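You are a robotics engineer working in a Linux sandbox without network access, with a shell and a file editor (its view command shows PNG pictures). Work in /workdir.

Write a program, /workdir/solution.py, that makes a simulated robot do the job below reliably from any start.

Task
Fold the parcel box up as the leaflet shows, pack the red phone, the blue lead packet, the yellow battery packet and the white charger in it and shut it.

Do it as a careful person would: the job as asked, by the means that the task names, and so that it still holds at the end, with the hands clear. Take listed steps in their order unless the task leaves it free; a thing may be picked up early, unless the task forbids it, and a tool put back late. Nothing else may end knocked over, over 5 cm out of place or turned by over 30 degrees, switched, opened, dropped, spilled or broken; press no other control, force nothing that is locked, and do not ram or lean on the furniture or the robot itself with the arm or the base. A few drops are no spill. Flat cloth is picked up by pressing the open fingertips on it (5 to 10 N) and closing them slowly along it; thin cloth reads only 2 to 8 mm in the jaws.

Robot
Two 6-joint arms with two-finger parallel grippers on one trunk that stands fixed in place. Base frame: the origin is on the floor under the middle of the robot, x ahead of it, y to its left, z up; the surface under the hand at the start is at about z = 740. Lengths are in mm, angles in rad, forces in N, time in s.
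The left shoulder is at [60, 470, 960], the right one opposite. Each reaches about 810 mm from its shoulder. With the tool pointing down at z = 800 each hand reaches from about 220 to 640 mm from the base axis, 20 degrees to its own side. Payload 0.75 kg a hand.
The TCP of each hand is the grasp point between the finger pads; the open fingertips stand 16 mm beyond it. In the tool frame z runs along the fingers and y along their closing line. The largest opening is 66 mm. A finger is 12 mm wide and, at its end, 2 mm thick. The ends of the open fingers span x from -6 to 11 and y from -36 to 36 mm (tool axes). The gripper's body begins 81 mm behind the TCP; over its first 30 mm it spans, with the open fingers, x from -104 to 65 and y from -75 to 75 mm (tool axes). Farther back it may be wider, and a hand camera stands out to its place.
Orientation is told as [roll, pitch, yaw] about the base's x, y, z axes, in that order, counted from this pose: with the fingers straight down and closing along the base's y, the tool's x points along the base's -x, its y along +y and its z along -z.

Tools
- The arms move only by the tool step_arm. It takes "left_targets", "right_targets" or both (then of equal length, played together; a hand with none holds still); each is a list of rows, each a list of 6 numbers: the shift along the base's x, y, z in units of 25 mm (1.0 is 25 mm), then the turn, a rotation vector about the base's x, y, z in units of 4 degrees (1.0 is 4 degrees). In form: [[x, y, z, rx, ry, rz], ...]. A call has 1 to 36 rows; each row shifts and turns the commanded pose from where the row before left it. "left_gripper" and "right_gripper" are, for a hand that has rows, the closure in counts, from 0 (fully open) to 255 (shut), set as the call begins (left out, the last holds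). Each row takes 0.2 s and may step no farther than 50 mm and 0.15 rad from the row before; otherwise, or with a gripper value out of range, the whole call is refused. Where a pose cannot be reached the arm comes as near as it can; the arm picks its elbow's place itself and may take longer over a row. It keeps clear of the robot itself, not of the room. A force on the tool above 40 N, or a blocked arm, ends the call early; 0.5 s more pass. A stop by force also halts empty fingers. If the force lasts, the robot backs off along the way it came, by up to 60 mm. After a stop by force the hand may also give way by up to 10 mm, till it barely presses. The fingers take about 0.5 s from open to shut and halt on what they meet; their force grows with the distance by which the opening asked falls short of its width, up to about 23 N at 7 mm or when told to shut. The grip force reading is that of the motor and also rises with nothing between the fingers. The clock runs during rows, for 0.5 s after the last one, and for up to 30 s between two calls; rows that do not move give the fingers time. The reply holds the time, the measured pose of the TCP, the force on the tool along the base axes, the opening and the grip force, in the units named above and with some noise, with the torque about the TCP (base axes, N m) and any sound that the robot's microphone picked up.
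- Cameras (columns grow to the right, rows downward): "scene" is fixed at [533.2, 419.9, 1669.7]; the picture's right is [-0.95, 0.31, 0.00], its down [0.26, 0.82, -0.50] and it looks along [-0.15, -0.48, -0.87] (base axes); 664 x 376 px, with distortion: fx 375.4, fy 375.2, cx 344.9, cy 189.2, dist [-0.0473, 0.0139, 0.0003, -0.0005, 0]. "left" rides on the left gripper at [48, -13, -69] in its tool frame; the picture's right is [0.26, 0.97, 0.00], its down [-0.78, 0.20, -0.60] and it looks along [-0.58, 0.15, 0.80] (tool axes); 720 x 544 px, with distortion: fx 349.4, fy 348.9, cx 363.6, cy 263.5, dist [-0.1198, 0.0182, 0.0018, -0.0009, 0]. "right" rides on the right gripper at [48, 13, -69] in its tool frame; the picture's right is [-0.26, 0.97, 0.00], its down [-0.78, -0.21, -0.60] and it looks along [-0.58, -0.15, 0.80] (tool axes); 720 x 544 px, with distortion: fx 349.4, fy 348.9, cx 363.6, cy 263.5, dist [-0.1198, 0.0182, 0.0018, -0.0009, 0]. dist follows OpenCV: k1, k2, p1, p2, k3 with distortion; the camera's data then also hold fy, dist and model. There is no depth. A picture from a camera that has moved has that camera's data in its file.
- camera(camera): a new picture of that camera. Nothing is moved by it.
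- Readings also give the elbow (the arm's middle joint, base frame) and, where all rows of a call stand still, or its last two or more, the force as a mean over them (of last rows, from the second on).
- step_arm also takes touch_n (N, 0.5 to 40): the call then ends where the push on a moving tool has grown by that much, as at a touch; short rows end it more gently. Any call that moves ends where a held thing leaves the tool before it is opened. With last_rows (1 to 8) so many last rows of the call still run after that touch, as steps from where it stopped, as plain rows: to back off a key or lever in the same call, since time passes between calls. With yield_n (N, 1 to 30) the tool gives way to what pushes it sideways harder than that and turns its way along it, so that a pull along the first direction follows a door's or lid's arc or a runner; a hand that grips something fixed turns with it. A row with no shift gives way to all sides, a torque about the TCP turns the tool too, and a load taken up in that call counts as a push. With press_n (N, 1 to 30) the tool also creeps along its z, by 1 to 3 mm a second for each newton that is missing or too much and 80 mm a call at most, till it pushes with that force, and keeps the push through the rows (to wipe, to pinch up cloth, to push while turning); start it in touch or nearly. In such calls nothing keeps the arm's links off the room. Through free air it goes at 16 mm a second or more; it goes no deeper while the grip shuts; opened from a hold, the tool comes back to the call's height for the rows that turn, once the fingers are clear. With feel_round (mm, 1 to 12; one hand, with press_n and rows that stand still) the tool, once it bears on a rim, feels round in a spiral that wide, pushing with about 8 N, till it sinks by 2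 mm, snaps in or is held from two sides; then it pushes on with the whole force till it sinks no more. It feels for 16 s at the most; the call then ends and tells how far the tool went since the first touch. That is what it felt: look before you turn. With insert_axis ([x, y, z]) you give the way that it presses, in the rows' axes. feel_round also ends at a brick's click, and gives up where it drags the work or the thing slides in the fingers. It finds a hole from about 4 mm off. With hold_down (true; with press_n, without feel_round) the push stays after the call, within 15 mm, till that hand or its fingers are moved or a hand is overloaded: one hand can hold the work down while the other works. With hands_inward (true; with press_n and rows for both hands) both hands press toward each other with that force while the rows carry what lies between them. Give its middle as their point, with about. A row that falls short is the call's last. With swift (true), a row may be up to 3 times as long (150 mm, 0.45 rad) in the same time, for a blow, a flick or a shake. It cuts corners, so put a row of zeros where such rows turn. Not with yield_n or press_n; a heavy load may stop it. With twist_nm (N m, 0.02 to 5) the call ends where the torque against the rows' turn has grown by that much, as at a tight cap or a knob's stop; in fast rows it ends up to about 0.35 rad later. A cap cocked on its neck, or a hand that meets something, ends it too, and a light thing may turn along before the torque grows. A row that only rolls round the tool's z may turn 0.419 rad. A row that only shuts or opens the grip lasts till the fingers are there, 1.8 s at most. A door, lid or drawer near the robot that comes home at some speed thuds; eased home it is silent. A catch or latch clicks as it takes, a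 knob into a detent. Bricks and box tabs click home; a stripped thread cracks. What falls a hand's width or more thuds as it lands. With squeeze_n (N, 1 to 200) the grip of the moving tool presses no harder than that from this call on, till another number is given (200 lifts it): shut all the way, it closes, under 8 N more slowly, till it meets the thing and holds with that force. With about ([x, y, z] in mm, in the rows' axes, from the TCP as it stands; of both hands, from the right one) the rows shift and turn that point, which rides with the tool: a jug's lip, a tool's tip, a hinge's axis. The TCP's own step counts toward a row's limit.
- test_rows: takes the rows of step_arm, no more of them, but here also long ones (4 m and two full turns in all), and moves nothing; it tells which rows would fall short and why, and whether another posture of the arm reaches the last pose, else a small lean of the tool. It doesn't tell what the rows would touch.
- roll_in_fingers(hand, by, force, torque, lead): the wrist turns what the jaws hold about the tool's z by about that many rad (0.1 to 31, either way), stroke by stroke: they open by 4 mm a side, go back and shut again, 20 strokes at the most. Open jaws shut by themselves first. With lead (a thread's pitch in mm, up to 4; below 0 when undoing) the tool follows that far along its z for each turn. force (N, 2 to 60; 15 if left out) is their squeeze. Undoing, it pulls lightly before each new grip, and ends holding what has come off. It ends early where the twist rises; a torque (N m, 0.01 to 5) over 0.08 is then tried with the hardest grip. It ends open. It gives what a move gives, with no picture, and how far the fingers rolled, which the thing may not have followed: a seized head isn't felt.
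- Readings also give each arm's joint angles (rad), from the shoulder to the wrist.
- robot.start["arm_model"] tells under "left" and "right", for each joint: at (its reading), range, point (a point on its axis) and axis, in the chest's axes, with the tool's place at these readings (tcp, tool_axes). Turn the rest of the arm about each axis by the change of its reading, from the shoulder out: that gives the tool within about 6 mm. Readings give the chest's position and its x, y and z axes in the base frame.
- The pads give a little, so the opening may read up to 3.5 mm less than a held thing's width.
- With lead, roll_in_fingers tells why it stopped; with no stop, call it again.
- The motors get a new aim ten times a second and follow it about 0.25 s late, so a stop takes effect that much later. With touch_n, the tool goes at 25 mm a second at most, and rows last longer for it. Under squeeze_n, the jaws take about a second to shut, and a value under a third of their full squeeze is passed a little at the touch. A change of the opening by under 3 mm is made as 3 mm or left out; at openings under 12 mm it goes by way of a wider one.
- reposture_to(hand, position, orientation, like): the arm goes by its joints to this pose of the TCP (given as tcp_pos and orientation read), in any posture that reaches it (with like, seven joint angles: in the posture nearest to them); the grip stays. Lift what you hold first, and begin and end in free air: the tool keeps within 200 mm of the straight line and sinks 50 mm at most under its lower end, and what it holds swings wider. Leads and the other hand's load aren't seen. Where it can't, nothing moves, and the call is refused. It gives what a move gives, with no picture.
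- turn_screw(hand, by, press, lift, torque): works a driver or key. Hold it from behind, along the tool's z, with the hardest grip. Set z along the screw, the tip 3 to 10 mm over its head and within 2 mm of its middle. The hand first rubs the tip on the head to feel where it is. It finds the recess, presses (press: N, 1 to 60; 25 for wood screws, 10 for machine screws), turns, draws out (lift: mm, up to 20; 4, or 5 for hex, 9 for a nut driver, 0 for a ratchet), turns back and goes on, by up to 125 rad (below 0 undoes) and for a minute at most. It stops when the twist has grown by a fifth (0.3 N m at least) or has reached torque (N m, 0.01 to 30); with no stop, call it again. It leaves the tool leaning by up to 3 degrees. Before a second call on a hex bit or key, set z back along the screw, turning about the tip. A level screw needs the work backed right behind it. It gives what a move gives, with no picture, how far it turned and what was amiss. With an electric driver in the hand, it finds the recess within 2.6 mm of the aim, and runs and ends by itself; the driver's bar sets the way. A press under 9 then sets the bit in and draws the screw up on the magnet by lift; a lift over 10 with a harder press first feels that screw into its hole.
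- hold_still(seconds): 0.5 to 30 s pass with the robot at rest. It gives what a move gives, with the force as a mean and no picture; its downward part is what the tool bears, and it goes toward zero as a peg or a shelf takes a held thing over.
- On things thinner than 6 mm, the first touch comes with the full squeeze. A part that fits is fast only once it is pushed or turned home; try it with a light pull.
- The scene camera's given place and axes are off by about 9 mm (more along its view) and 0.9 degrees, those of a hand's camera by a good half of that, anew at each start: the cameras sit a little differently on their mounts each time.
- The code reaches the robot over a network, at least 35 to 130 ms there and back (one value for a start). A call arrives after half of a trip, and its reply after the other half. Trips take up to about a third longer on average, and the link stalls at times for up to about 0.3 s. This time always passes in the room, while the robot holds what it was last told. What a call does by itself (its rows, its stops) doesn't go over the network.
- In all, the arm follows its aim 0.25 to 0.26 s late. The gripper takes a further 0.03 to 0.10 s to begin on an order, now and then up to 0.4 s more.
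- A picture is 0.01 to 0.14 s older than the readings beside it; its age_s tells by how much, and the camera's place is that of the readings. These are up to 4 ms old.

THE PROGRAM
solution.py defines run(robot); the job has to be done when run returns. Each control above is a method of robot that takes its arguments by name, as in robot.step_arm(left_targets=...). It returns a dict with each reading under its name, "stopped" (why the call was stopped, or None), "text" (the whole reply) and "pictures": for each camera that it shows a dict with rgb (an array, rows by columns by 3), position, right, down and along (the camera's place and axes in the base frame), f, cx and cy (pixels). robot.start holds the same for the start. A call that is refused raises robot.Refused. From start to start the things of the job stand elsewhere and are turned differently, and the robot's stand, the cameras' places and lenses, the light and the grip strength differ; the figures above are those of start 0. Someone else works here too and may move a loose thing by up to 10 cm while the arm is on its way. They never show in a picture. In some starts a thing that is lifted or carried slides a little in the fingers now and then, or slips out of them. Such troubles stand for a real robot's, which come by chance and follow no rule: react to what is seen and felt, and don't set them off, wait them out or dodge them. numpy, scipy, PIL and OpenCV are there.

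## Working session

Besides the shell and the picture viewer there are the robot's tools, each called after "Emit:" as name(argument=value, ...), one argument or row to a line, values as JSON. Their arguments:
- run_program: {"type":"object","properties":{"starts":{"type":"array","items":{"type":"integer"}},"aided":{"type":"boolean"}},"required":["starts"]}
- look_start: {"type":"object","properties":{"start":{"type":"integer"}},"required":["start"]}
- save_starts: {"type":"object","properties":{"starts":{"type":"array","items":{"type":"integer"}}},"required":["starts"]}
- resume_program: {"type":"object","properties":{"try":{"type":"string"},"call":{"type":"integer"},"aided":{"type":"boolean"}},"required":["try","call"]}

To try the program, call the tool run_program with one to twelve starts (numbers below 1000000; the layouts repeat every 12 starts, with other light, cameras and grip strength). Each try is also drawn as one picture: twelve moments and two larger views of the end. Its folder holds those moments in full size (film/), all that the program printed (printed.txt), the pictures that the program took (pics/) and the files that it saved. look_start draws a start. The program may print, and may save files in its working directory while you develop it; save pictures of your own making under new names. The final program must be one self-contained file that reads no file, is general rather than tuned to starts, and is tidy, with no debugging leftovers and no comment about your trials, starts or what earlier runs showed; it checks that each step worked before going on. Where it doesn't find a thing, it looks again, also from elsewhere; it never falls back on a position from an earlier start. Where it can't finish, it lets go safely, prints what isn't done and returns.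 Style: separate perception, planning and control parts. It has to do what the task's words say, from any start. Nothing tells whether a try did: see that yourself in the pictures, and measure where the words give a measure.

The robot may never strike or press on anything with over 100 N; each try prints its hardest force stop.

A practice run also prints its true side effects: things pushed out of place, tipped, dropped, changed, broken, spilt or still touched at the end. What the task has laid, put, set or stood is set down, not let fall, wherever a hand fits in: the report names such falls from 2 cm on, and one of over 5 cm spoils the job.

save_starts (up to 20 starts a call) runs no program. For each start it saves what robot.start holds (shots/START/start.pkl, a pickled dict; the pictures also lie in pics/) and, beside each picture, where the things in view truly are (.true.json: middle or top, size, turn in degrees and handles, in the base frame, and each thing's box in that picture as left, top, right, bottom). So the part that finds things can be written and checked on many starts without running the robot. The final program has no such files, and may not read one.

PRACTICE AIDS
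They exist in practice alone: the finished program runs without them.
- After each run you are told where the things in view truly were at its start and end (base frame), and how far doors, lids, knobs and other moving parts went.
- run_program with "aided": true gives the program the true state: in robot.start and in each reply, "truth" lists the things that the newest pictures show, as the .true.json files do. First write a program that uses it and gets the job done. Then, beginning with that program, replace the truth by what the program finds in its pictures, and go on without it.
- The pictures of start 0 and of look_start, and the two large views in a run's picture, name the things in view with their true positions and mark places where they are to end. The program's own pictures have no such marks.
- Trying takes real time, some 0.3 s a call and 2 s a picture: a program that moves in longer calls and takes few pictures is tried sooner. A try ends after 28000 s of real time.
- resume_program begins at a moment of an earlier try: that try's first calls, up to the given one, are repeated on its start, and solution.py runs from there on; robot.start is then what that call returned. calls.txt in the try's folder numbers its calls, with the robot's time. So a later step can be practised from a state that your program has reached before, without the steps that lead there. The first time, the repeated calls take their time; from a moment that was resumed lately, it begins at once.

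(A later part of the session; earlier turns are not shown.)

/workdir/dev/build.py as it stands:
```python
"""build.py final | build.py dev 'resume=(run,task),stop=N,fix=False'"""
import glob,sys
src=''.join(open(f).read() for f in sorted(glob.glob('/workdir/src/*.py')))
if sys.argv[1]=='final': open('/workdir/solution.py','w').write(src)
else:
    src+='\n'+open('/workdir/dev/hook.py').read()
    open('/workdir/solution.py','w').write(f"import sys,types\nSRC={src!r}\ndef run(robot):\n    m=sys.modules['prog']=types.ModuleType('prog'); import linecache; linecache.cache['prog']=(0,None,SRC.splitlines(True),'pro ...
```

```bash
cd /workdir; cat src/e_job.py src/c_moves.py
```

```text
# ======================================================================================
# The job
# ======================================================================================

# Postures from which the hand cameras see the whole table: hand, place of the tip, azimuth and lean.
SURVEY = (("right", (450, -100, 1000), 180, 0), ("right", (420, -400, 1050), 90, 0), ("right", (380, -260, 1050), -90, 0),
          ("left", (420, 60, 1000), -90, 5), ("left", (380, 330, 1040), -90, 0), ("left", (480, 200, 1040), 0, 0),
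          ("left", (430, 150, 1040), 90, 0))


class Job:
    """Goes through the steps, checks each, and does again what hasn't worked."""

    def __init__(self, robot):
        self.rig, self.belief = Rig(robot), Belief()
        self.planner = Planner(self.belief)
        self.hands = Hands(self.rig, self.belief, self.planner)

    def overviews(self, stops, lower=0):
        for side, tip, azimuth, lean in stops:
            self.hands.travel(side, joints_for(side, Pose(tip - lower * UP, tool(azimuth, lean))), OPEN)
            yield self.rig.view(side)

    def survey(self):
        """Calibrates the cameras and finds the blank, the table and the things."""
        views = [self.rig.view(side, self.rig.robot.start) for side in SIDES]
        for view in views:
            self.belief.fit_fingers(view)
        prior = self.belief.x.copy(), self.belief.P.copy()
        for lower in (0, 40):
            self.belief.x, self.belief.P = prior[0].copy(), prior[1].copy()
            views = views[-2:] + list(self.overviews(SURVEY, lower))
            if self.belief.find_blank(views) > 100:
                break
        else:
            raise Trouble("the flat box is nowhere to be seen")
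        self.belief.map_table(views)
        for name in THINGS:
            self.belief.find_on_table(name, views)
        self.belief.map_table(views)

    def locate(self, name, side="left", near=None):
        """Looks for a thing that isn't known to be on the table or in the box: first near a place, then everywhere."""
        def close_views():
            for _ in self.hands.tour(side, np.r_[near[:2], self.belief.x[HEIGHT]], 3):
                yield self.hands.observe(side)[0]

        if name in self.belief.things or name in self.belief.packed:
            return
        for view in itertools.chain(close_views() if near is not None else [], self.overviews(SURVEY[::-1], 30)):
            if self.belief.find_in_box(name, [view]) or self.belief.find_on_table(name, [view]):
                return
        raise Trouble(f"the {name} is nowhere to be seen")

    def bring_near(self, name):
        """Pulls a thing to where a hand can take it, if need be; returns whether one can now."""
        if not self.planner.grasps(name):
            plan = self.planner.pull(name)
            if plan:
                self.hands.pull(name, *plan)
        return bool(self.planner.grasps(name))

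    def move_aside(self, blocked, spots):
        """Takes the first of the things that are in the way to a place clear of the box at all these spots."""
        name = next(name for k, name in enumerate(THINGS) if blocked >> k & 1)
        if not self.bring_near(name):
            raise Trouble(f"no hand can take the {name}")
        grasp, spot = self.planner.free_spot(name, self.planner.grasps(name), spots)
        frame = on_table(spot, self.belief.x[HEIGHT])
        self.hands.take(name, grasp)
        self.hands.travel(grasp.side, self.hands.joints(grasp.side, carried(frame, grasp_aim(name, grasp, CARRY))))
        self.hands.perform(set_down(name, grasp, frame), WORLD)
        self.belief.things[name] = spot

    def arrange(self, steps):
        """Brings the box to where the first step, and as many after it as can be, is within reach; returns its script."""
        drags = 0
        for _ in range(12):
            goal, script, blocked = self.planner.work_spot(steps, drags)
            if script and not blocked:
                return script
            spots = [self.belief.spot]
            if goal is not None:
                holds, way, crossed = self.planner.drag(goal)
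                blocked, spots = blocked | crossed, [*way, goal]
            for side in SIDES:
                self.hands.withdraw(side)
            if blocked:
                self.move_aside(blocked, np.array(spots))
            else:
                self.hands.drag(holds, way)
                drags += 1
        raise Trouble("the box can't be brought within reach")

    def recover(self, trouble, hinges=()):
        """Lets go after a mishap and finds out how things stand."""
        print(f"Trying again: {trouble}.")
        last = {side: self.hands.tip(side).p for side in SIDES if self.hands.loads[side]}
        self.let_go()
        self.belief.loosen(SPOT, (6, 6, 3))
        self.belief.suppose({name: (-10, self.belief.angle(name), 124) for name in hinges})
        with contextlib.suppress(Trouble):
            self.hands.look("left")
            self.hands.look("left", hinges)
        if any(name in self.belief.unsure for name in hinges):
            self.hands.look("right", hinges)
        for name in THINGS:
            self.locate(name, *next(iter(last.items()), ()))

    def fold(self, steps):
        """Does the first of these steps."""
        step = steps[0]

        def lack():
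            return max(least - self.belief.angle(name) for name, least in step.least.items())

        for attempt in range(4):
            try:
                self.hands.perform(self.arrange(steps)(self.hands.angles))
            except Trouble as trouble:
                self.recover(trouble, list(step.least))
            if lack() <= 3 * attempt:
                return
        raise Trouble(f"could not {step.name}")

    def pack_next(self):
        """Packs the first thing that can be taken."""
        waiting = [name for name in THINGS if name not in self.belief.packed]
        name = next((name for name in waiting if self.bring_near(name)), waiting[0])
        steps = [self.planner.stow_step(other) for other in sorted(waiting, key=name.__ne__)]
        if not steps[0].options:
            raise Trouble(f"no hand can take the {name}")
        self.hands.perform(self.arrange([step for step in steps if step.options])(self.hands.angles))
        side = min(SIDES, key=lambda side: np.linalg.norm(self.hands.tip(side).p - self.belief.frame.p))
        self.belief.packed[name] = np.r_[THINGS[name].berth, 0]
        if not self.belief.find_in_box(name, [self.hands.observe(side)[0]]):
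            del self.belief.packed[name]
            self.locate(name, side, self.belief.frame.p)

    def pack(self):
        self.let_go()
        for _ in range(14):
            for name in THINGS:
                self.locate(name)
            if len(self.belief.packed) == len(THINGS):
                return
            try:
                self.pack_next()
            except Trouble as trouble:
                self.recover(trouble)
        raise Trouble("could not pack the " + " and the ".join(name for name in THINGS if name not in self.belief.packed))

    def let_go(self):
        for side in SIDES:
            self.hands.withdraw(side, OPEN)
            self.hands.loads[side] = None

    def tasks(self):
        """All that has to be done, in order, as (name, function)."""
        yield "find the box and the things", self.survey
        for k, step in enumerate(FOLDING):
            yield step.name, lambda k=k: self.fold(FOLDING[k:])
        yield "pack the things", self.pack
        for k, step in enumerate(CLOSING):
            yield step.name, lambda k=k: self.fold(CLOSING[k:])


def run(robot):
    job = Job(robot)
    tasks = list(job.tasks())
    try:
        while tasks:
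            tasks[0][1]()
            del tasks[0]
        print("The box is packed and shut.")
    except (Trouble, robot.Refused) as trouble:
        print(f"Giving up: {trouble}. Not done: {'; '.join(name for name, _ in tasks)}.")
    try:
        job.let_go()
        for side in SIDES:
            job.hands.park(side)
    except (Trouble, robot.Refused) as trouble:
        print(f"The hands stay where they are: {trouble}.")


# ======================================================================================
# Planning: what the hands do at each fold
#
# A script is a generator of the actions below, told in the box frame. It reads the hinge angles from a dict that
# is kept up to date while it runs, so the same script can be rehearsed and then performed.
# ======================================================================================

# A pose of the tip, and a force to push with at a point of the tip frame.
Aim = namedtuple("Aim", "p R force point")
# Goes to an aim through free air and looks at the box from there.
Approach = namedtuple("Approach", "side aim grip")
# Follows the aims at pace (mm a row) and stays for wait (s). A free move ends out of touch.
Move = namedtuple("Move", "side aims grip squeeze pace wait free", defaults=(None, None, 8, 0, False))
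# Presses harder, along the aim's force at first, till the hand is at the aim, and stays there.
Push = namedtuple("Push", "side aim wait")
# Presses a panel onto the table with both fingertips and stays so.
Hold = namedtuple("Hold", "side panel x y azimuth lean spin width force", defaults=(0, OPEN, 19))
# Takes a hand out of the way.
Leave = namedtuple("Leave", "side")
# Tells for some hinges the lowest, likeliest and highest angle that they may have now, or have if the tabs have clicked.
Expect = namedtuple("Expect", "ranges clicked", defaults=(None,))
# Looks, from elsewhere if need be, till these hinges' angles are known.
Look = namedtuple("Look", "side hinges", defaults=((),))
# Picks a thing up from wherever it lies.
Take = namedtuple("Take", "name grasp")

MIDDLE = (TIP_MIDDLE, 0, 0)
SHUT = 0.0
SKIN = CARD / 2


def aim_at(p, R, point=MIDDLE, force=(0, 0, 0)):
    """The aim that puts a point of the tip frame at p, pushing there with the force."""
    return Aim(np.asarray(p, float) - R @ point, R, np.asarray(force, float), np.asarray(point, float))


def carried(frame, aim):
    return Aim(*compose(frame, aim), frame.R @ aim.force, aim.point)


def raised(aim, height):
    return Aim(aim.p + height * UP, aim.R, np.zeros(3), aim.point)


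def tool(azimuth, lean=0, spin=0):
    """The fingers lean toward the azimuth, their closing line level; with no spin the camera looks that way too."""
    return yaw(azimuth) @ pitch(-lean) @ yaw(spin) @ DOWN


def along(radius, angle, behind=0.0):
    """The point (u, z) that far along a panel raised by the angle, and behind it on its outer side."""
    c, s = cos_sin(angle)
    return np.array([radius * c + behind * s, radius * s - behind * c])


class Plane:
    """Aims in the upright plane across a hinge: u runs outward from the hinge, z up from it.

    The fingers close along u. Roll tips the wrist inward; pad tells how far outward from between the fingers
    the meant point lies; flip turns the hand about its fingers by that many quarter turns, about one either way."""

    def __init__(self, side, hinge, azimuth, flip):
        self.side, self.azimuth, self.flip = side, azimuth, flip
        self.origin, self.outward = np.r_[hinge, SKIN], np.r_[cos_sin(azimuth), 0]

    def aim(self, point, roll, pad, push=(0, 0)):
        R = yaw(self.azimuth) @ pitch(-roll) @ tool(90 * self.flip)
        return aim_at(self.origin + point[0] * self.outward + point[1] * UP, R, (TIP_MIDDLE, -np.sign(self.flip) * pad, 0),
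                      push[0] * self.outward + push[1] * UP)


def flattened(hold):
    """The hinges that a hold takes down with it."""
    return [name for name in ("back wall", "lid") if hold.panel in carried_by(name)]


def hold_aim(hold, angles, gap=0.0, force=0.0):
    corner = (TIP_MIDDLE if not hold.lean else TIP_BACK if hold.spin else TIP_FRONT, 0, 0)
    point = place(panel_poses(angles)[hold.panel], [(hold.x, hold.y, CARD + gap)])[0] if angles else (hold.x, hold.y, CARD + gap)
    return aim_at(point, tool(hold.azimuth, hold.lean, hold.spin), corner, (0, 0, -force))


def landing(angles, hold):
    """Brings a hand down for a hold."""
    def at(share, gap=0.0, force=0.0):
        return hold_aim(hold, {name: share * angles[name] for name in flattened(hold)}, gap, force)

    yield Approach(hold.side, raised(at(1, 8), 55), hold.width)
    yield Move(hold.side, [at(1, 8)], pace=12, free=True)
    if sum(angles[name] for name in flattened(hold)) > 3:
        yield Move(hold.side, [at(share) for share in (1, 0.8, 0.6, 0.4, 0.2, 0.05)], pace=10)
    yield Move(hold.side, [at(0), at(0, 0, hold.force)], pace=4)
    yield Expect({name: (0, 0, 0) for name in flattened(hold) if angles[name] > 1})


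def pinch_up(angles, hinge, plane, length, inset, roll=32):
    """Starts a crease: one fingertip presses just inside it, the other squeezes the panel's edge and lifts it."""
    side, span = plane.side, length + inset - 2

    def at(roll, width, force=0, rise=0, pull=0):
        return plane.aim((-inset - 1, SKIN + rise), roll, -width / 2 - 1, (-pull, -force))

    if angles[hinge] < 7:
        yield Approach(side, at(-2, OPEN, rise=45), OPEN)
    for _ in range(3):
        if angles[hinge] >= 7:
            return
        yield Move(side, [at(-2, OPEN, rise=8)], pace=12, free=True)
        yield Move(side, [at(-2, OPEN), at(-2, OPEN, 20)], pace=3)
        yield Move(side, [at(-2, span + 2, 22, pull=4)], span - 18, 18, wait=0.8)
        yield Move(side, [at(0.6 * roll, span - 1, 22, pull=4), at(roll, span - 3, 22, pull=4)], wait=4)
        yield Move(side, [at(0.7 * roll, span, 8), at(0.4 * roll, span, 4)], squeeze=6)
        yield Move(side, [at(0.2 * roll, OPEN, rise=3), at(-2, OPEN, rise=8), at(-2, OPEN, rise=45)], OPEN, free=True)
        yield Expect({hinge: (-2, 14, 36)})
        yield Look(side, [hinge])
    if angles[hinge] < 7:
        raise Trouble(f"the {hinge} does not come up")


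def sweep_over(plane, length, start, end, radius, width=OPEN, roll=-2):
    """Takes a raised panel by its edge with the outer finger's pad, and over to the end angle."""
    def at(point):
        return plane.aim(point, roll, width / 2)

    height, start = along(length, start)[1], start if start > 45 else min(start, 12)
    edge = along(length, start)
    beside = np.array([edge[0] + 9, max(edge[1] - 12, 1)])
    yield Approach(plane.side, at((beside[0], height + 32)), width)
    yield Move(plane.side, [at(beside + (0, 10))], pace=12, free=True)
    path = [beside]
    for angle in [*np.arange(start, end - 3, 10), end]:
        if angle <= 90:
            u, z = along(length - 7, angle)
            path.append((u, max(z - 1.5 * (length - 7 - radius), 1)))
        else:
            path.append(along(radius, angle, SKIN))
    yield Move(plane.side, [at(point) for point in path], pace=9)


def overfold(angles, hinge, plane, length, upright, rest):
    """Folds a panel so far past the rest angle that it springs back to it."""
< truncated lines 329-434 >
...l"]
    if wall < 80 or inner < 220:
        yield hold
        yield Approach(side, raised(on_inner_wall(wall, inner, 20), 45), OPEN)
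        yield Move(side, [on_inner_wall(wall, inner, 20)], pace=15, free=True)
        turns = [(wall + 5, inner), (70, 110), (85, 140), (88, 165), (88, 185)]
        yield Move(side, [on_inner_wall(max(wall, pair[0]), max(inner, pair[1])) for pair in turns])
        for width, height, roll in ((55, 37, -18), (45, 37, -18), (41, 28, -18), (35, 24, -14), (27, 22, -8), (18, 20, -3)):
            yield Move(side, [plane.aim((SKIN + max(width - 45, 0), height), roll, width / 2, (-5, -3))], width, wait=0.4)
    else:
        yield Approach(side, plane.aim((-3.3, 115), 0, 0), 50)
        yield Move(side, [plane.aim((-6, 22), 0, 0)], pace=10, free=True)
    yield Move(side, [plane.aim((SKIN, 20), 0, 5, (-2, 0))], SHUT, wait=1.4)
    pinch = plane.aim((-1, 22), 0, 4, (0, -8))
    yield Move(side, [pinch], wait=0.4)
    yield Expect({"front wall": (90, 90, 90), "wall top": (58, 58, 58), "inner wall": (121, 121, 121)})
    for force in (22, 25, 27):
        yield Approach(helper, on_top(30, behind=45), SHUT)
        yield Move(helper, [on_top(14), on_top(8)], free=True)
        yield Move(helper, [on_top(0), on_top(-1, 10), on_top(-2, force)], pace=4, wait=0.4)
        for squeeze in (12, 7, 4, 2, 12, 3):
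            if angles["wall top"] < 80:
                yield Move(side, [pinch], SHUT, squeeze, wait=0.6)
                yield Expect({}, {"wall top": (86, 86, 86), "inner wall": (93, 93, 93)})
        if angles["wall top"] > 80:
            yield Move(helper, [on_top(-3, force)], pace=4, wait=0.4)
            yield Move(side, [plane.aim((-3.3, 22), 0, 0)], 30, wait=0.4)
        else:
            yield Move(side, [pinch], SHUT, wait=0.8)
        yield Move(helper, [on_top(-3), on_top(16), on_top(30, behind=45)], pace=12, free=True)
        if angles["wall top"] > 80:
            yield Leave(helper)
            yield Move(side, [plane.aim((-3.3, 115), 0, 0)], pace=15, free=True)
            yield Expect({"front wall": (30, 90, 94)})
            break
    else:
        yield from landing(angles, hold)
        yield Move(side, [plane.aim(point, 0, 0) for point in ((10, 30), (25, 70), (25, 150))], OPEN, pace=10, free=True)
        yield Expect({"front wall": (30, 51, 94), "wall top": (10, 38, 60), "inner wall": (25, 64, 125)})
    yield Look(side, ["front wall", "wall top", "inner wall"])


def lid_point(wall, lid, radius, behind=SKIN):
    """A point of the lid, seen from the back crease; lid is the angle of its own crease."""
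    return along(LID_Y - BACK_Y, wall) + along(radius, wall + lid, behind)


def raise_back_wall(angles, hold, flip):
    """Scoops the lid up by its flap till the back wall stands and the lid's crease is broken."""
    side = OTHER[hold.side]
    plane = Plane(side, (0, BACK_Y), 90, flip)
    yield hold
    if angles["back wall"] + angles["lid"] < 4:
        yield from pinch_up(angles, "flap", Plane(side, (0, FLAP_Y), 90, flip), FLAP_EDGE - FLAP_Y, 10)
    start = angles["back wall"] + 0.75 * angles["lid"]
    below = max(start - 5, 0)
    yield Approach(side, plane.aim(along(270, start) + (0, 40), -30, OPEN / 2), OPEN)
    yield Move(side, [plane.aim(along(269, below) + (0, rise), -42, OPEN / 2) for rise in (14, 3)], free=True)
    swing = [plane.aim(along(np.interp(angle, (0, 50), (242, 232)), angle) + (0, 2), np.interp(angle, (20, 70), (-42, -20)),
                       OPEN / 2) for angle in np.linspace(below, 90, 13)]
    yield Move(side, swing, pace=10)

    def at(lid):
        return plane.aim(lid_point(90, lid, 177, 0), -20 - 0.3 * lid, 17)

    yield Move(side, [at(0)], 34, wait=0.4)
    yield Move(side, [*map(at, range(8, 41, 8))], wait=3)
    back = [plane.aim(along(radius, angle), -20, 17) for radius, angle in ((232, 80), (232, 70), (300, 65))]
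    yield Move(side, [at(20), at(0), *back], pace=14, free=True)
    yield Expect({"back wall": (0, 42, 70), "lid": (0, 16, 36), "flap": (0, 19, 40)})
    yield Look(side, ["back wall", "lid"])


def fold_wing(angles, sx, hold, flip):
    name, plane = wing_name(sx), Plane(OTHER[hold.side], (sx * WING_X, 250), 90 - 90 * sx, flip)
    yield hold
    yield from pinch_up(angles, name, plane, WING_LENGTH, 11)
    yield from overfold(angles, name, plane, WING_LENGTH, 12, 101)
    yield Look(plane.side, [name])


def fold_flap(angles, hold, flip):
    side, length = OTHER[hold.side], FLAP_EDGE - FLAP_Y
    plane = Plane(side, (0, FLAP_Y), 90, flip)

    def at(point, force=0):
        return plane.aim(point, -25, 12, (-force, 0))

    def at_edge(angle, depth, force=0, gap=0):
        return at(along(length, angle) + (0.47 * depth + gap, -depth), force)

    yield hold
    yield from pinch_up(angles, "flap", plane, length, 10)
    start = angles["flap"]
    depth = min(9, along(length, start)[1] - 2)
    yield Approach(side, raised(at_edge(start, depth, gap=12), 50), 24)
    yield Move(side, [at_edge(start, depth, gap=12)], pace=12, free=True)
    rise = [at_edge(start, depth, 3), *(at_edge(angle, 9, 3) for angle in (22, 35, 50) if angle > start + 3)]
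    yield Move(side, rise + [at(along(37, angle, SKIN), 2) for angle in (65, 80, 95, 108)], pace=7, wait=4)
    yield Move(side, [at((8, 40)), at((22, 62)), at((40, 110))], pace=12, free=True)
    yield Expect({"flap": (10, 60, 90)})
    yield Look(side, ["flap"])


def flap_point(wall, lid, flap, radius, behind=SKIN):
    return lid_point(wall, lid, FLAP_Y - LID_Y, 0) + along(radius, wall + lid + flap, behind)


def lift_lid(angles, side, flip):
    """Takes the flat lid up by its flap; let go from above, it stays high enough for a finger to get under it."""
    plane = Plane(side, (0, BACK_Y), 90, flip)

    def at(wall, lid, flap, radius=32):
        return plane.aim(flap_point(wall, lid, flap, radius, 0), wall + lid + flap - 90, 0)

    now = np.array([angles["back wall"], angles["lid"], angles["flap"]])
    top = np.array([36, 15, now[2] - 8])
    yield Approach(side, at(*now, 85), 44)
    now = np.array([angles["back wall"], angles["lid"], angles["flap"]])
    yield Move(side, [at(*now, 60), at(*now)], free=True)
    yield Move(side, [at(*now)], SHUT, wait=1)
    yield Move(side, [at(*(now + share * (top - now))) for share in np.linspace(0.2, 1, 5)], wait=2)
    yield Move(side, [at(*top), at(*top), at(*top, 70), at(*top, 110)], OPEN, pace=12, free=True)
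    yield Expect({"back wall": (-1, 6, 30), "lid": (-1, 7, 24), "flap": (20, top[2], 90)})
    yield Look(side, ["back wall", "lid"])


def scoop_lid(angles, side, flip):
    """Gets a finger's pad under the lid's end and swings it upright, after which it stays half raised."""
    plane = Plane(side, (0, BACK_Y), 90, flip)

    def under(wall, lid, gap=0, back=0):
        slope = np.interp(wall + lid, (15, 90), (32, 55))
        tip = lid_point(wall, lid, FLAP_Y - LID_Y) + along(-18, max(slope, wall + lid), gap) + along(back, slope)
        return plane.aim(tip, slope - 90, OPEN / 2)

    yield Approach(side, under(angles["back wall"], angles["lid"], 10, 70), OPEN)
    now = np.array([angles["back wall"], angles["lid"]])
    yield Move(side, [under(*now, 10)], pace=12, free=True)
    yield Move(side, [under(*(now + share * ((85, 18) - now))) for share in np.linspace(0, 1, 10)], pace=10, wait=3)
    yield Move(side, [under(70, 14), under(55, 12), under(42, 10, 12), under(42, 10, 12, 75)], pace=14, free=True)
    yield Expect({"back wall": (-1, 36, 70), "lid": (-1, 9, 36), "flap": (20, angles["flap"], 90)})
    yield Look(side, ["back wall", "lid"])


def shut_lid(angles, side, flip, back_flip):
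    """One hand brings the lid forward and backs the box; the other takes the lid's corner and tucks the flap in."""
    backer = OTHER[side]
    back, front = Plane(backer, (0, BACK_Y), 90, back_flip), Plane(side, (0, BACK_Y), 90, flip)

    def before_box(y, z):
        return aim_at((0, y, z), tool(90, 62), (TIP_BACK, 0, 0))

    def behind_lid(wall, lid, radius, roll, gap=SKIN):
        return back.aim(lid_point(wall, lid, radius, gap), roll, -OPEN / 2 - 2)

    def astride(lid, flap, on_lid, on_flap, rise=0):
        upper, lower = lid_point(90, lid, FLAP_Y - LID_Y - on_lid), flap_point(90, lid, flap, on_flap)
        span = upper - lower
        return front.aim((upper + lower) / 2 + (0, rise), np.degrees(np.arctan2(span[1], span[0])), 0), np.hypot(*span)

    def on_lid(lid, roll, width, force=0):
        return front.aim(lid_point(90, lid, 125), roll, width / 2, (0, -force))

    yield Leave(side)
    yield Look(backer, ["back wall", "lid"])
    if angles["back wall"] + angles["lid"] < 10:
        yield from lift_lid(angles, backer, back_flip)
    yield Approach(side, before_box(-135, 85), 30)
    yield Move(side, [before_box(-110, 42), before_box(-84, 40)])
    if 8 < angles["back wall"] + angles["lid"] < 32:
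        yield from scoop_lid(angles, backer, back_flip)
    if angles["back wall"] + angles["lid"] < 30:
        raise Trouble("the lid does not come up")
    wall, lid = angles["back wall"], angles["lid"]
    if wall + lid < 65:
        radius = np.interp(wall + lid, (20, 50), (135, 110))
        outside = back.aim(lid_point(wall, lid, radius, 12) + (75, 15), -62, -OPEN / 2 - 2)
        yield Approach(backer, outside, OPEN)
        yield Move(backer, [behind_lid(wall, lid, radius, -62, 12), behind_lid(wall, lid, radius, -62)], pace=10)
        yield Move(backer, [behind_lid(wall + share * (60 - wall), lid + share * (18 - lid), radius - 20 * share, -62)
                            for share in (0.33, 0.66, 1)], pace=10)
    else:
        yield Approach(backer, behind_lid(wall, lid, 70, -46, 40), OPEN)
        yield Move(backer, [behind_lid(wall, lid, 60, -46, 8)], pace=10)
    yield Move(backer, [behind_lid(*pose, -46) for pose in ((75, 22, 70), (90, 30, 50), (90, 45, 50), (90, 60, 50))], wait=1)
    yield Expect({"back wall": (90, 90, 90), "lid": (34, 52, 70), "flap": (20, angles["flap"], 90)})
    yield Move(side, [before_box(-135, 45), before_box(-165, 110)], pace=14, free=True)
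    yield Look(side, ["lid", "flap"])
    yield Approach(side, astride(angles["lid"], angles["flap"], 32, 38, 40)[0], OPEN)
    lid, flap = angles["lid"], angles["flap"]
    yield Move(side, [astride(lid, flap, 32, 38, 5)[0]], free=True)
    tuck = [((lid + 60) / 2, (flap + 74) / 2, 32, 37), (59, 80, 33, 36), (61, 95, 34, 35), (63, 110, 35, 33),
            (69, 110, 35, 31), (73, 107, 35, 29), (78, 101, 35, 24)]
    for stage in tuck:
        aim, width = astride(*stage)
        yield Move(side, [aim], width, pace=5, wait=0.2)
    yield Move(side, [on_lid(80, 8, 42)])
    yield Move(side, [on_lid(81, 8, OPEN)], OPEN, wait=0.4)
    yield Move(side, [on_lid(90, 5, OPEN), on_lid(90, 5, OPEN, 8)], pace=4, wait=4)
    yield Expect({"back wall": (90, 90, 90), "lid": (92, 92, 92), "flap": (87, 87, 87)})
    yield Move(backer, [behind_lid(70, 50, 80, -46, 20), behind_lid(50, 50, 120, -35, 40)], pace=10, free=True)
    yield Move(side, [on_lid(90, 5, OPEN), raised(on_lid(90, 5, OPEN), 110)], pace=12, free=True)
    yield Leave(backer)
    yield Expect({"back wall": (60, 89, 92), "lid": (30, 93, 100)})
    yield Look(side, ["back wall", "lid"])


# ---- things ----

Grasp = namedtuple("Grasp", "side azimuth lean spin")
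CARRY, PULL_OPENING = 75.0, 22.0


def grasp_aim(name, grasp, rise=0.0, force=0.0):
    """The aim for holding a thing across its width, in the thing's frame."""
    point = (0, 0, THINGS[name].size[2] / 2 - 2 + rise)
    return aim_at(point, tool(grasp.azimuth, grasp.lean, grasp.spin), force=(0, 0, -force))


def pull_aim(name, grasp, rise=0.0, force=0.0):
    """The aim for pressing the fingertips on a thing's top, in the thing's frame."""
    return aim_at((0, 0, THINGS[name].size[2] + rise), tool(grasp.azimuth, grasp.lean, grasp.spin),
                  (TIP_BACK if grasp.spin else TIP_FRONT, 0, 0), (0, 0, -force))


def grasp_opening(name):
    return min(THINGS[name].size[0] + 18, OPEN)


def berth_frame(name):
    return on_table((*THINGS[name].berth, 0), CARD)


def set_down(name, grasp, frame):
    def at(rise, force=0):
        return carried(frame, grasp_aim(name, grasp, rise, force))

    yield Move(grasp.side, [at(CARRY), at(28)], pace=10, free=True)
    yield Move(grasp.side, [at(0), at(0, 3)], pace=4)
    yield Move(grasp.side, [at(0)], THINGS[name].size[0] + 4, wait=0.4)
    yield Move(grasp.side, [at(110)], pace=10, free=True)


def stow(angles, name, take, azimuth):
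    put = take._replace(azimuth=azimuth)
    yield Take(name, take)
    yield Approach(put.side, carried(berth_frame(name), grasp_aim(name, put, CARRY)), None)
    yield from set_down(name, put, berth_frame(name))


# ---- the leaflet's steps: the least angles that show each to be done, and the scripts that can do it ----

Step = namedtuple("Step", "name least options")
FLIPS = (1, -1)
SKEWED = (1, -1, 0.9, -0.9, 1.1, -1.1)


def variants(script, *choices):
    return [lambda angles, chosen=chosen: script(angles, *chosen) for chosen in itertools.product(*choices)]


def side_step(sx):
    holds = [Hold(side, "base", -18 * sx, 68 * HANDED[side], -90 * HANDED[side], lean) for lean in (33, 24) for side in SIDES]
    return Step(f"fold up the {side_name(sx)}", {side_name(sx): 85}, variants(fold_side, [sx], holds, FLIPS))


def ear_step(sx, sy):
    side, wall = ("left", "front wall") if sy > 0 else ("right", "back wall")
    holds = [Hold(side, wall, 0, -108 * sy, 90 * sy, lean) for lean in (30, 20)]
    return Step(f"turn in the {ear_name(sx, sy)}", {ear_name(sx, sy): 82}, variants(fold_ear, [sx], [sy], holds, (30, 24)))


def front_steps():
    near, far = ([Hold("right", "base", 0, y, -90, lean, 0, 12) for lean in (33, 25)] for y in (20, 76))
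    return [Step("crease the inner wall", {"inner wall": 55}, variants(crease_inner_wall, near, FLIPS)),
            Step("raise the front wall", {"front wall": 28}, variants(raise_front_wall, near, FLIPS)),
            Step("lock the front wall", {"front wall": 83, "wall top": 65, "inner wall": 85},
                 variants(lock_front_wall, far, FLIPS, [1], FLIPS))]


def back_step():
    holds = [Hold("left", "base", 0, 8, 90, lean, 180) for lean in (33, 25)]
    return Step("raise the back wall", {"back wall": 22, "lid": 7}, variants(raise_back_wall, holds, FLIPS))


def lid_steps():
    def holds(x):
        return [Hold("left", "lid", x, 164, 90, lean) for lean in (33, 25)]

    wings = [Step(f"fold in the {wing_name(sx)}", {wing_name(sx): 93}, variants(fold_wing, [sx], holds(-8 * sx), SKEWED))
             for sx in (1, -1)]
    return [*wings, Step("crease the tuck flap", {"flap": 45}, variants(fold_flap, holds(8), FLIPS)),
            Step("shut the lid", {"back wall": 82, "lid": 86}, variants(shut_lid, ["left"], FLIPS, FLIPS))]


FOLDING = [side_step(1), side_step(-1), *(ear_step(sx, sy) for sy in (1, -1) for sx in (1, -1)), *front_steps(), back_step()]
CLOSING = lid_steps()
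```

View /workdir/runs/057_start7/pics/543_left.png

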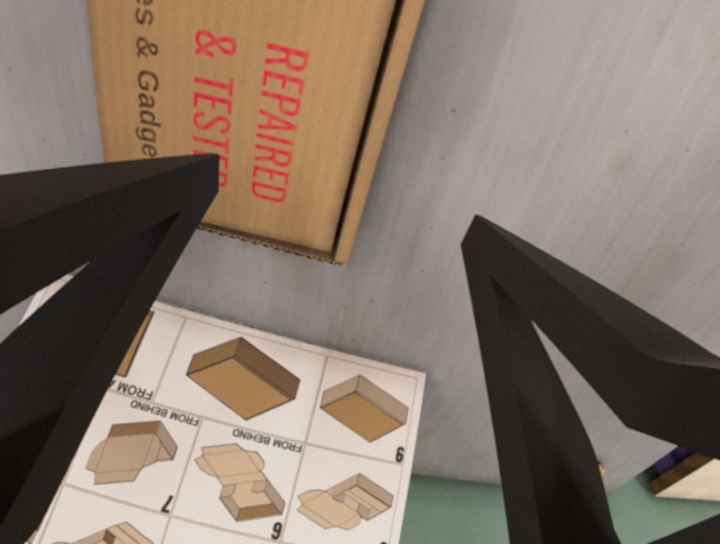

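```bash
cd /workdir; cat src/d_control.py
```

```text
# ======================================================================================
# Control
# ======================================================================================

class Stopped(Trouble):
    """The robot ended a move early."""


def weight_torques(side, q):
    """What the arm's own weight asks of each joint, in N m."""
    tip, places, axes = arm_chain(side, q)
    centres = [*(places[1:5] + places[2:6]) / 2, tip.p + tip.R @ [-10, 0, -121]]
    torques = np.zeros(6)
    for last, (centre, mass) in enumerate(zip(centres, (0.8, 0.35, 0.4, 0.15, 0.65)), 2):
        torques[:last] += (axes * np.cross(centre - places, -9.81e-3 * mass * UP)).sum(1)[:last]
    return torques


def tcp_pose(side, q):
    tip = tip_pose(side, q)
    return Pose(tip.p - TIP_AHEAD * tip.R[:, 2], tip.R)


def joints_at_tcp(side, tcp, near):
    """The joint angles at a pose of the TCP; those given as near where the pose doesn't settle them."""
    q = joints_for(side, Pose(tcp.p + TIP_AHEAD * tcp.R[:, 2], tcp.R))
    return q if np.abs(q - near).max() < 0.3 else near


def wrench_of(aim):
    return np.r_[aim.force, np.cross(aim.R @ aim.point, aim.force)]


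class Arm:
    """Turns wanted joint angles and tool forces into rows, making up for sag, friction and the joints' give.

    A Kalman filter learns how far the robot's commanded pose is from the one kept here (shift and turn), each
    joint's friction, and a small shift that holds only near the present posture."""

    SAG = np.array([0, 3.3, 1.45, 12, 13, 0]) * 1e-3
    GIVE = 1 / np.array([130, 250, 400, 80, 80, 10.0])
    FRICTION = np.array([2.7, 18, 6.5, 2.3, 3.5, 3.4]) * 1e-3
    SCATTER = np.array([1, 2, 2, 1.5, 2, 2]) * 1e-3
    SHIFT, TURN, RUB, LOCAL = slice(0, 3), slice(3, 6), slice(6, 12), slice(12, 15)

    def __init__(self, side, reply):
        self.side = side
        self.read(reply)
        self.slip, self.learnt_at = np.zeros(6), self.q
        self.x = np.r_[np.zeros(6), self.FRICTION, np.zeros(3)]
        self.P = np.diag(np.r_[np.zeros(6), 0.25 * self.FRICTION, np.ones(3)] ** 2)
        self.restart()

    def read(self, reply):
        coarse = np.delete(reply[self.side + "_joint angles"], 2)
        R = Rotation.from_euler("xyz", reply[self.side + "_orientation"]).as_matrix() @ DOWN
        fine = joints_at_tcp(self.side, Pose(np.array(reply[self.side + "_tcp_pos"]), R), coarse)
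        self.q = fine if np.abs(fine - coarse).max() < 0.01 else coarse
        self.width = reply[self.side + "_gripper_width"]

    def restart(self):
        """Takes the robot's command to lie where the arm stands."""
        self.command = tcp_pose(self.side, self.q - self.SAG * weight_torques(self.side, self.q))
        self.goal, self.loaded, self.wrench = self.q.copy(), self.q.copy(), np.zeros(6)
        self.x[:6], self.P[:6], self.P[:, :6] = 0, 0, 0
        self.P[:6, :6] = np.diag([5.0] * 3 + [0.015] * 3) ** 2

    def fade(self, q):
        return np.exp(-2 * np.linalg.norm((q - self.learnt_at)[:3]))

    def rubbing(self, weights):
        """The share of each joint's friction that is at work; the shoulder's grows with its load."""
        return self.slip * [1, 0.45 + abs(weights[1]) / 11.8, 1, 1, 1, 1]

    def row(self, goal, wrench):
        q = goal + self.GIVE * (jacobian(self.side, goal).T @ wrench) * 1e-3
        self.slip = np.clip(self.slip + (q - self.loaded) / 0.003, -1, 1)
        self.goal, self.loaded, self.wrench = goal, q, wrench
        weights = weight_torques(self.side, q)
        wanted = tcp_pose(self.side, q - self.SAG * weights + self.x[self.RUB] * self.rubbing(weights))
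        shift = wanted.p - self.x[self.SHIFT] - self.fade(q) * self.x[self.LOCAL] - self.command.p
        spin = turn_vector(wanted.R @ turn(-self.x[self.TURN]) @ self.command.R.T)
        share = 1 / max(np.linalg.norm(shift) / 49, np.linalg.norm(spin) / 0.147, 1)
        self.command = Pose(self.command.p + share * shift, turn(share * spin) @ self.command.R)
        return (share * np.r_[shift / 25, np.degrees(spin) / 4]).tolist()

    def learn(self):
        """Learns from where the arm came to rest in free air."""
        fade, self.learnt_at = self.fade(self.q), self.q
        keep = np.r_[np.ones(12), [fade] * 3]
        self.x, self.P = keep * self.x, np.outer(keep, keep) * self.P + np.diag(1 - keep ** 2)
        command = Pose(self.command.p + self.x[self.SHIFT] + self.x[self.LOCAL], self.command.R @ turn(self.x[self.TURN]))
        told, weights = joints_at_tcp(self.side, command, self.q), weight_torques(self.side, self.q)
        miss = self.q - (told + self.SAG * weights - self.x[self.RUB] * self.rubbing(weights))
        if told is self.q or np.abs(miss).max() > 0.06:
            return
        inverse = np.linalg.pinv(jacobian(self.side, told))
        H = np.c_[inverse[:, :3], inverse[:, 3:] @ command.R, -np.diag(self.rubbing(weights)), inverse[:, :3]]
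        noise = np.diag(self.SCATTER ** 2 + (self.x[self.RUB] * (1 - np.abs(self.slip))) ** 2)
        noise += inverse @ np.diag([0.3] * 3 + [0.005] * 3) ** 2 @ inverse.T
        gain = self.P @ H.T @ np.linalg.inv(H @ self.P @ H.T + noise)
        self.x = self.x + gain @ miss
        self.P = self.P - gain @ H @ self.P


class Rig:
    """Plays paths on the robot's arms and takes its pictures."""

    def __init__(self, robot):
        self.robot, self.gains, self.clicks = robot, {}, 0
        self.arms = {side: Arm(side, robot.start) for side in SIDES}

    def view(self, side, reply=None):
        picture = (reply or self.robot.camera(camera=side))["pictures"][side]
        self.gains[side] = grey_balance(picture["rgb"], self.gains.get(side))
        return View(side, picture, {side: arm.q for side, arm in self.arms.items()},
                    {side: arm.width for side, arm in self.arms.items()}, self.gains[side])

    def play(self, paths, grip=None, squeeze=None, free=False, carrying=False):
        """Follows lists of (joint angles, wrench), one for each arm that moves; the rest is told of the first.

        Card that slides out of the fingers doesn't end it."""
        (side, path), *_ = paths.items()
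        orders = {} if grip is None else {side + "_gripper": int(np.clip(255 * (1 - grip / OPEN), 0, 255))}
        if orders or squeeze:
            orders["squeeze_n"] = squeeze or 200
        other = self.arms[OTHER[side]]
        kept, done, losses = [(other.goal, other.wrench)] * len(path), 0, 0
        while done < len(path):
            stopped = self.step({name: points[done:done + 36] for name, points in paths.items()}, orders)
            row = re.search(r"row (\d+)", stopped or "")
            if not stopped:
                done += 36
            elif carrying or "left the tool" not in stopped or not row or losses > 2:
                raise Stopped(stopped.split(";")[0])
            else:
                done, losses, paths = done + int(row.group(1)) - 1, losses + 1, {**paths, other.side: kept}
        arm = self.arms[side]
        if np.linalg.norm(tip_pose(side, arm.q).p - tip_pose(side, arm.goal).p) > 30:
            self.step({side: [(arm.q, np.zeros(6))] * 12}, {})
            raise Stopped(f"the {side} arm is held up")
        if free:
            arm.learn()

    def step(self, paths, orders):
        """Makes one call; returns why it was stopped, if it was."""
        rows = {side + "_targets": [self.arms[side].row(*point) for point in path] for side, path in paths.items()}
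        reply = self.robot.step_arm(**rows, **orders)
        self.clicks += reply["text"].count("click")
        for arm in self.arms.values():
            arm.read(reply)
            if "measured one" in (reply["stopped"] or ""):
                arm.restart()
        return reply["stopped"]


class Hands:
    """Carries out the actions of scripts, and keeps the belief up to date by looking."""

    def __init__(self, rig, belief, planner):
        self.rig, self.belief, self.planner = rig, belief, planner
        self.angles = belief.angles()
        self.touching = dict.fromkeys(SIDES, False)
        self.holds = dict.fromkeys(SIDES)
        self.loads = dict.fromkeys(SIDES)
        self.pressed_down = {side: {} for side in SIDES}

    def tip(self, side):
        return tip_pose(side, self.rig.arms[side].q, self.belief.calibration(side))

    def aimed(self, side):
        return tip_pose(side, self.rig.arms[side].goal, self.belief.calibration(side))

    def joints(self, side, pose):
        q = joints_for(side, pose, self.belief.calibration(side))
        if joint_ease(q) < -6.5:
            raise Trouble(f"the {side} hand can't reach the work")
        return q

    def bodies(self, side):
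        arm = self.rig.arms[side]
        return self.planner.arm_bodies(side, arm.q, arm.width)

    def follow(self, side, aims, grip=None, squeeze=None, pace=8, wait=0, free=False):
        """Moves on straight lines through aims that are told in the base frame."""
        arm, path = self.rig.arms[side], []
        start, wrench = self.aimed(side), arm.wrench
        for aim in aims:
            shift, spin = aim.p - start.p, turn_vector(aim.R @ start.R.T)
            more = wrench_of(aim) - wrench
            count = int(max(np.linalg.norm(shift) / pace, np.linalg.norm(spin) / 0.075, np.linalg.norm(more[:3]) / 5.01)) + 1
            for share in np.arange(1, count + 1) / count:
                q = self.joints(side, Pose(start.p + share * shift, turn(share * spin) @ start.R))
                if np.abs(q - (path[-1][0] if path else arm.goal)).max() > 1:
                    raise Trouble(f"the {side} wrist can't follow the work")
                path.append((q, wrench + share * more))
            start, wrench = aim, wrench + more
        if not free and not self.touching[side]:
            self.belief.jostle()
        if grip:
            self.loads[side] = None
        self.touching[side], self.holds[side] = True, None
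        self.rig.play({side: path + path[-1:] * round(wait / 0.2)}, grip, squeeze, free, bool(self.loads[side]))
        self.touching[side] = not free

    def push(self, side, aim, wait):
        force, held = aim.force, 0.0
        for _ in range(14):
            lag = place(aim, [aim.point])[0] - place(self.tip(side), [aim.point])[0]
            if abs(lag @ aim.force) > 1.5:
                force = force + 0.6 * lag
                force *= min(1, 22 / np.linalg.norm(force))
            else:
                held += 1.5
            if held >= wait:
                break
            self.follow(side, [aim._replace(force=force)], wait=0.8)
        self.follow(side, [raised(aim, 0)])

    def withdraw(self, side, grip=None):
        """Backs a hand out of touch along its fingers, or upward where the arm can't do that."""
        if not self.touching[side]:
            return
        self.belief.suppose({name: (-1, angle * (0.1 if name == "back wall" else 0.6), angle + 6)
                             for name, angle in self.pressed_down[side].items()})
        self.pressed_down[side] = {}
        tip = self.aimed(side)
        here = Aim(*tip, np.zeros(3), np.zeros(3))
        back, home = -tip.R[:, 2], SHOULDER[side] - tip.p
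        for way in (90 * back, 50 * back + 50 * UP, 90 * UP + 0.08 * home, 50 * back, 50 * UP + 0.1 * home, 0.15 * home):
            if joint_ease(joints_for(side, Pose(tip.p + way, tip.R), self.belief.calibration(side))) > -4:
                return self.follow(side, [here, here, here._replace(p=tip.p + way)], grip, pace=12, free=True)
        raise Trouble(f"the {side} hand can't back away")

    def travel(self, side, q, grip=None):
        """Goes to a posture through free air; the other hand makes way unless it is at work."""
        self.withdraw(side)
        arm, other = self.rig.arms[side], OTHER[side]
        width = max(arm.width, grip or 0)
        idle = not self.touching[other] and not self.parked(other) and q is not PARK
        if idle and gap(self.planner.arm_bodies(side, q, width), self.bodies(other)) < 45:
            self.park(other)
        try:
            postures = self.planner.route(side, arm.goal, q, width, self.bodies(other), self.loads[side])
        except Trouble:
            if not idle:
                raise
            self.park(other)
            postures = self.planner.route(side, arm.goal, q, width, self.bodies(other), self.loads[side])
        self.rig.play({side: [(q, np.zeros(6)) for q in postures]}, grip, None, True, bool(self.loads[side]))

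    def parked(self, side):
        return np.abs(self.rig.arms[side].goal - PARK).max() < 0.1

    def park(self, side):
        if not self.parked(side):
            self.travel(side, PARK)

    def observe(self, side, search=False):
        """Takes a picture and corrects the belief by it; returns the view, and whether it showed the box."""
        view = self.rig.view(side)
        self.belief.take_in(view, self.loads[side])
        borne = self.belief.update(view, search and not any(self.touching.values()))
        self.angles.update(self.belief.angles())
        return view, borne > 8

    def tour(self, side, target, count):
        """Takes a hand to one after another of the postures from which it sees the target."""
        arm = self.rig.arms[side]
        obstacle = self.bodies(OTHER[side]) if self.touching[OTHER[side]] else self.planner.arm_bodies(OTHER[side], PARK, OPEN)
        postures = list(self.planner.viewpoints(side, target, arm.width, obstacle))
        for _ in range(count):
            postures = [q for q in postures if np.linalg.norm(q - arm.goal) > 0.7]
            if not postures:
                return
            self.travel(side, min(postures, key=lambda q: np.linalg.norm(q - arm.goal)))
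            yield

    def look(self, side, hinges=()):
        def unknown():
            return [name for name in hinges if name in self.belief.unsure]

        if hinges and not unknown():
            return
        seen = not self.parked(side) and self.observe(side)[1]
        for _ in range(2):
            if seen and not unknown():
                return
            name = (unknown() or ["base"])[0]
            target = place(panel_poses(self.angles, self.belief.frame)[name], PANELS[name].solid.corners).mean(0)
            for _ in self.tour(side, target, 3):
                seen = self.observe(side, not seen)[1] or seen
                if seen and name not in self.belief.unsure:
                    break
        if not seen or unknown():
            raise Trouble(f"the {(unknown() or ['box'])[0]} can't be made out")

    def approach(self, side, aim, grip):
        for _ in range(4):
            goal = carried(self.belief.frame, aim)
            self.travel(side, self.joints(side, goal), grip)
            if self.observe(side)[1]:
                if np.linalg.norm(carried(self.belief.frame, aim).p - goal.p) < 15:
                    return
            else:
                for _ in self.tour(side, self.belief.frame.p, 3):
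                    if self.observe(side, True)[1]:
                        break
                else:
                    raise Trouble("the box can't be made out")
                if np.linalg.norm(carried(self.belief.frame, aim).p - goal.p) < 6:
                    return self.travel(side, self.joints(side, carried(self.belief.frame, aim)))
        raise Trouble("the box doesn't stay in its place")

    def hold(self, *holds):
        if all(self.holds[hold.side] == hold and self.rig.arms[hold.side].wrench.any() for hold in holds):
            return
        for side in SIDES:
            self.withdraw(side)
        for hold in holds:
            if flattened(hold):
                self.look(hold.side, flattened(hold))
            lifted = {name: self.angles[name] for name in ("back wall", "lid") if flattened(hold) and self.angles[name] > 4}
            self.perform(landing(self.angles, hold))
            self.holds[hold.side], self.pressed_down[hold.side] = hold, lifted

    def slide(self, pressing, way):
        """Carries each hand's pressing aim along with the frame of what it presses on, through close-set spots.

        Returns the spot that was reached."""
        def path(side, aims):
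            pulls = [(b.p - a.p) / max(np.linalg.norm(b.p - a.p), 3) * -0.45 * b.force[2] for a, b in itertools.pairwise(aims)]
            points = [(self.joints(side, aim), wrench_of(aim._replace(force=aim.force + pull))) for aim, pull in zip(aims[1:], pulls)]
            return points + points[-1:] * 2

        courses = {side: [carried(on_table(spot, self.belief.x[HEIGHT]), aim) for spot in way] for side, aim in pressing.items()}
        legs = courses
        self.holds.update(dict.fromkeys(pressing))
        with contextlib.suppress(Stopped):
            for _ in range(2):
                self.rig.play({side: path(side, aims) for side, aims in legs.items()})
                lags = {side: (aims[-1].p - self.tip(side).p) * [1, 1, 0] for side, aims in courses.items()}
                if max(map(np.linalg.norm, lags.values())) < 3:
                    break
                legs = {side: [aims[-1], aims[-1]._replace(p=aims[-1].p + lags[side])] for side, aims in courses.items()}
        misses = sum(np.linalg.norm([aim.p - self.tip(side).p for aim in aims], axis=1) for side, aims in courses.items())
        return way[misses.argmin()]

    def drag(self, holds, way):
        """Slides the box along a list of spots, unless it turns out not to lie at the first."""
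        for side in SIDES:
            if side != holds[0].side:
                self.park(side)
        self.hold(*holds)
        offset = self.belief.spot - way[0]
        if np.abs(offset).max() < 15:
            self.belief.loosen(SPOT, (6, 6, 3))
            self.belief.x[SPOT] = self.slide({hold.side: hold_aim(hold, {}, 0, hold.force) for hold in holds},
                                             way + offset * np.linspace(1, 0, len(way))[:, None])
        for hold in holds:
            self.withdraw(hold.side)
        self.look(holds[0].side)

    def hover(self, name, side, aim, grip):
        """Goes to an aim in a thing's frame and takes a close look; returns the frame as it is seen from there."""
        expected = self.belief.things[name]
        self.travel(side, self.joints(side, carried(on_table(expected, self.belief.x[HEIGHT]), aim)), grip)
        view = self.rig.view(side)
        self.belief.take_in(view)
        if not self.belief.find_on_table(name, [view]):
            del self.belief.things[name]
            raise Trouble(f"the {name} is no longer where it was")
        if np.abs(self.belief.things[name] - expected).max() > 18:
            raise Trouble(f"the {name} has been moved")
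        return on_table(self.belief.things[name], self.belief.x[HEIGHT])

    def pull(self, name, grasp, way):
        side = grasp.side
        frame = self.hover(name, side, pull_aim(name, grasp, CARRY), OPEN)
        self.follow(side, [carried(frame, pull_aim(name, grasp, 10))], PULL_OPENING, pace=12, free=True)
        self.follow(side, [carried(frame, pull_aim(name, grasp, 0, force)) for force in (0, 10)], pace=4)
        way = way + (self.belief.things[name] - way[0]) * np.linspace(1, 0, len(way))[:, None]
        self.belief.things[name] = self.slide({side: pull_aim(name, grasp, 0, 10)}, way)
        self.withdraw(side)

    def take(self, name, grasp):
        side, aim = grasp.side, grasp_aim(name, grasp)
        frame = self.hover(name, side, raised(aim, CARRY), OPEN)
        self.follow(side, [carried(frame, raised(aim, 30))], grasp_opening(name), pace=14, free=True)
        self.follow(side, [carried(frame, aim)], pace=6)
        self.follow(side, [carried(frame, aim)], SHUT, wait=0.8)
        if abs(self.rig.arms[side].width + 1.5 - THINGS[name].size[0]) > 5:
            raise Trouble(f"the fingers missed the {name}")
        self.loads[side] = THING_SOLIDS[name], Pose(-aim.p @ aim.R, aim.R.T)
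        del self.belief.things[name]
        self.follow(side, [carried(frame, raised(aim, CARRY))], pace=10, free=True)

    def perform(self, script, frame=None):
        """Runs a script that is told in the box frame, or else in the given frame."""
        clicks = self.rig.clicks
        for action in script:
            here = frame or self.belief.frame
            if isinstance(action, Move):
                self.follow(action.side, [carried(here, aim) for aim in action.aims], *action[2:])
            elif isinstance(action, Push):
                self.push(action.side, carried(here, action.aim), action.wait)
            elif isinstance(action, Approach):
                self.approach(*action)
            elif isinstance(action, Hold):
                self.hold(action)
            elif isinstance(action, Take):
                self.take(*action)
            elif isinstance(action, Leave):
                self.park(action.side)
            elif isinstance(action, Look):
                self.look(*action)
            else:
                self.belief.suppose(action.clicked if action.clicked and self.rig.clicks > clicks else action.ranges)
                self.angles.update(self.belief.angles())
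```

```bash
cd /workdir; python dev/build.py dev 'most=6,calls=800'; (for s in "0 1 2 3 4 5" "6 7v 8 9 10 11"; do OMP_NUM_THREADS=1 python dev/dry2.py $s > w/dry_${s:0:1}.txt 2>&1 & done; wait); tail -n 30 w/dry_0.txt | cut -c1-200; grep -v '^ ' w/dry_6.txt | tail -n 30 | cut -c1-200
```

```text
  drag r back wall60,115 az90 l0 s0 -> [ 416. -145.  185.]
  drag r base60,0 az0 l0 s0 -> [428. -10. 185.]
  drag r back wall-60,115 az90 l0 s0 -> [416.  20. 185.]
  drag r back wall60,115 az90 l0 s0 -> [416. 110. 185.]
  drag l back wall60,115 az270 l0 s0 -> [380.  80. 185.]
== 3 [ 404. -123.  206.] calls 318 rows 3453 pics 83 t29
  drag l front wall60,-110 az180 l0 s0 + r lid0,170 az270 l0 s0 -> [ 428. -130.  180.]
  aside red phone [285. 128.  68.] -> [320. 340. 120.]
  aside yellow battery packet [459. 171. 153.] -> [460. 400. 120.]
  drag r base0,0 az180 l0 s0 -> [416. -10. 180.]
  drag r base-60,0 az180 l15 s180 -> [392.   5. 180.]
  drag r back wall60,115 az90 l0 s0 -> [416.  95. 180.]
fold in the right wing t3 gap/room [ 5. 18.]
  drag l back wall60,115 az90 l0 s0 -> [392.  80. 180.]
== 4 [417. -31. 153.] calls 299 rows 3418 pics 80 t22
  drag l inner wall60,-170 az225 l0 s0 + r lid0,170 az270 l0 s0 -> [ 416. -130.  185.]
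  drag r base0,0 az270 l0 s0 -> [428. -25. 185.]
  drag r back wall-60,115 az90 l0 s0 -> [416.  20. 185.]
  drag r back wall60,115 az90 l0 s0 -> [392.  80. 185.]
== 5 [ 349. -114.  190.] calls 333 rows 3643 pics 86 t31
  aside yellow battery packet [460. 106.  34.] -> [480. 180.  60.]
  drag l inner wall-60,-170 az180 l15 s0 + r back wall-60,115 az270 l0 s0 -> [ 428. -100.  180.]
  drag r base0,0 az270 l0 s0 -> [ 404. -115.  180.]
  aside red phone [319. 161.  78.] -> [520. 300.  60.]
  aside yellow battery packet [480. 180.  60.] -> [600. 380.  60.]
  drag r base0,0 az0 l0 s0 -> [416. -10. 180.]
  drag r base-60,0 az180 l15 s180 -> [392.   5. 180.]
  drag r back wall60,115 az90 l0 s0 -> [416.  95. 180.]
fold in the right wing t4 gap/room [ 5. 18.]
  drag r back wall60,115 az90 l0 s0 -> [404.  65. 180.]
== 6 [ 348. -172.  182.] calls 314 rows 3509 pics 81 t27
fold in the right wing t3 gap/room [ 5.  14.9]
== 7 [380.  -5. 188.] calls 294 rows 3302 pics 80 t22
fold up the right side t3 gap/room [10.3 23.4]
fold up the left side t3 gap/room [10.3 22.9]
turn in the right back ear t0 gap/room [44.8 24. ]
turn in the left back ear t0 gap/room [44.8 77.4]
turn in the right front ear t3 gap/room [36.8 21.7]
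turn in the left front ear t0 gap/room [44.8 41. ]
crease the inner wall t1 gap/room [15.2 66. ]
raise the front wall t0 gap/room [12.2 99. ]
lock the front wall t1 gap/room [21.9 17.8]
raise the back wall t1 gap/room [16.2 86. ]
pack the things t4 gap/room [99. 36.]
fold in the right wing t3 gap/room [ 6.4 15.4]
fold in the left wing t1 gap/room [ 6.4 11. ]
crease the tuck flap t0 gap/room [28.8 52.9]
shut the lid t1 gap/room [38.7 68.8]
== 8 [ 385. -166.  166.] calls 345 rows 3858 pics 86 t40
fold in the right wing t3 gap/room [ 5. 18.]
fold in the left wing t1 gap/room [ 5. 16.]
== 9 [439. -56. 178.] calls 309 rows 3491 pics 82 t26
== 10 [ 450. -157.  210.] calls 307 rows 3318 pics 82 t26
fold in the right wing t3 gap/room [ 5. 18.]
== 11 [ 430. -115.  178.] calls 322 rows 3571 pics 83 t26
```

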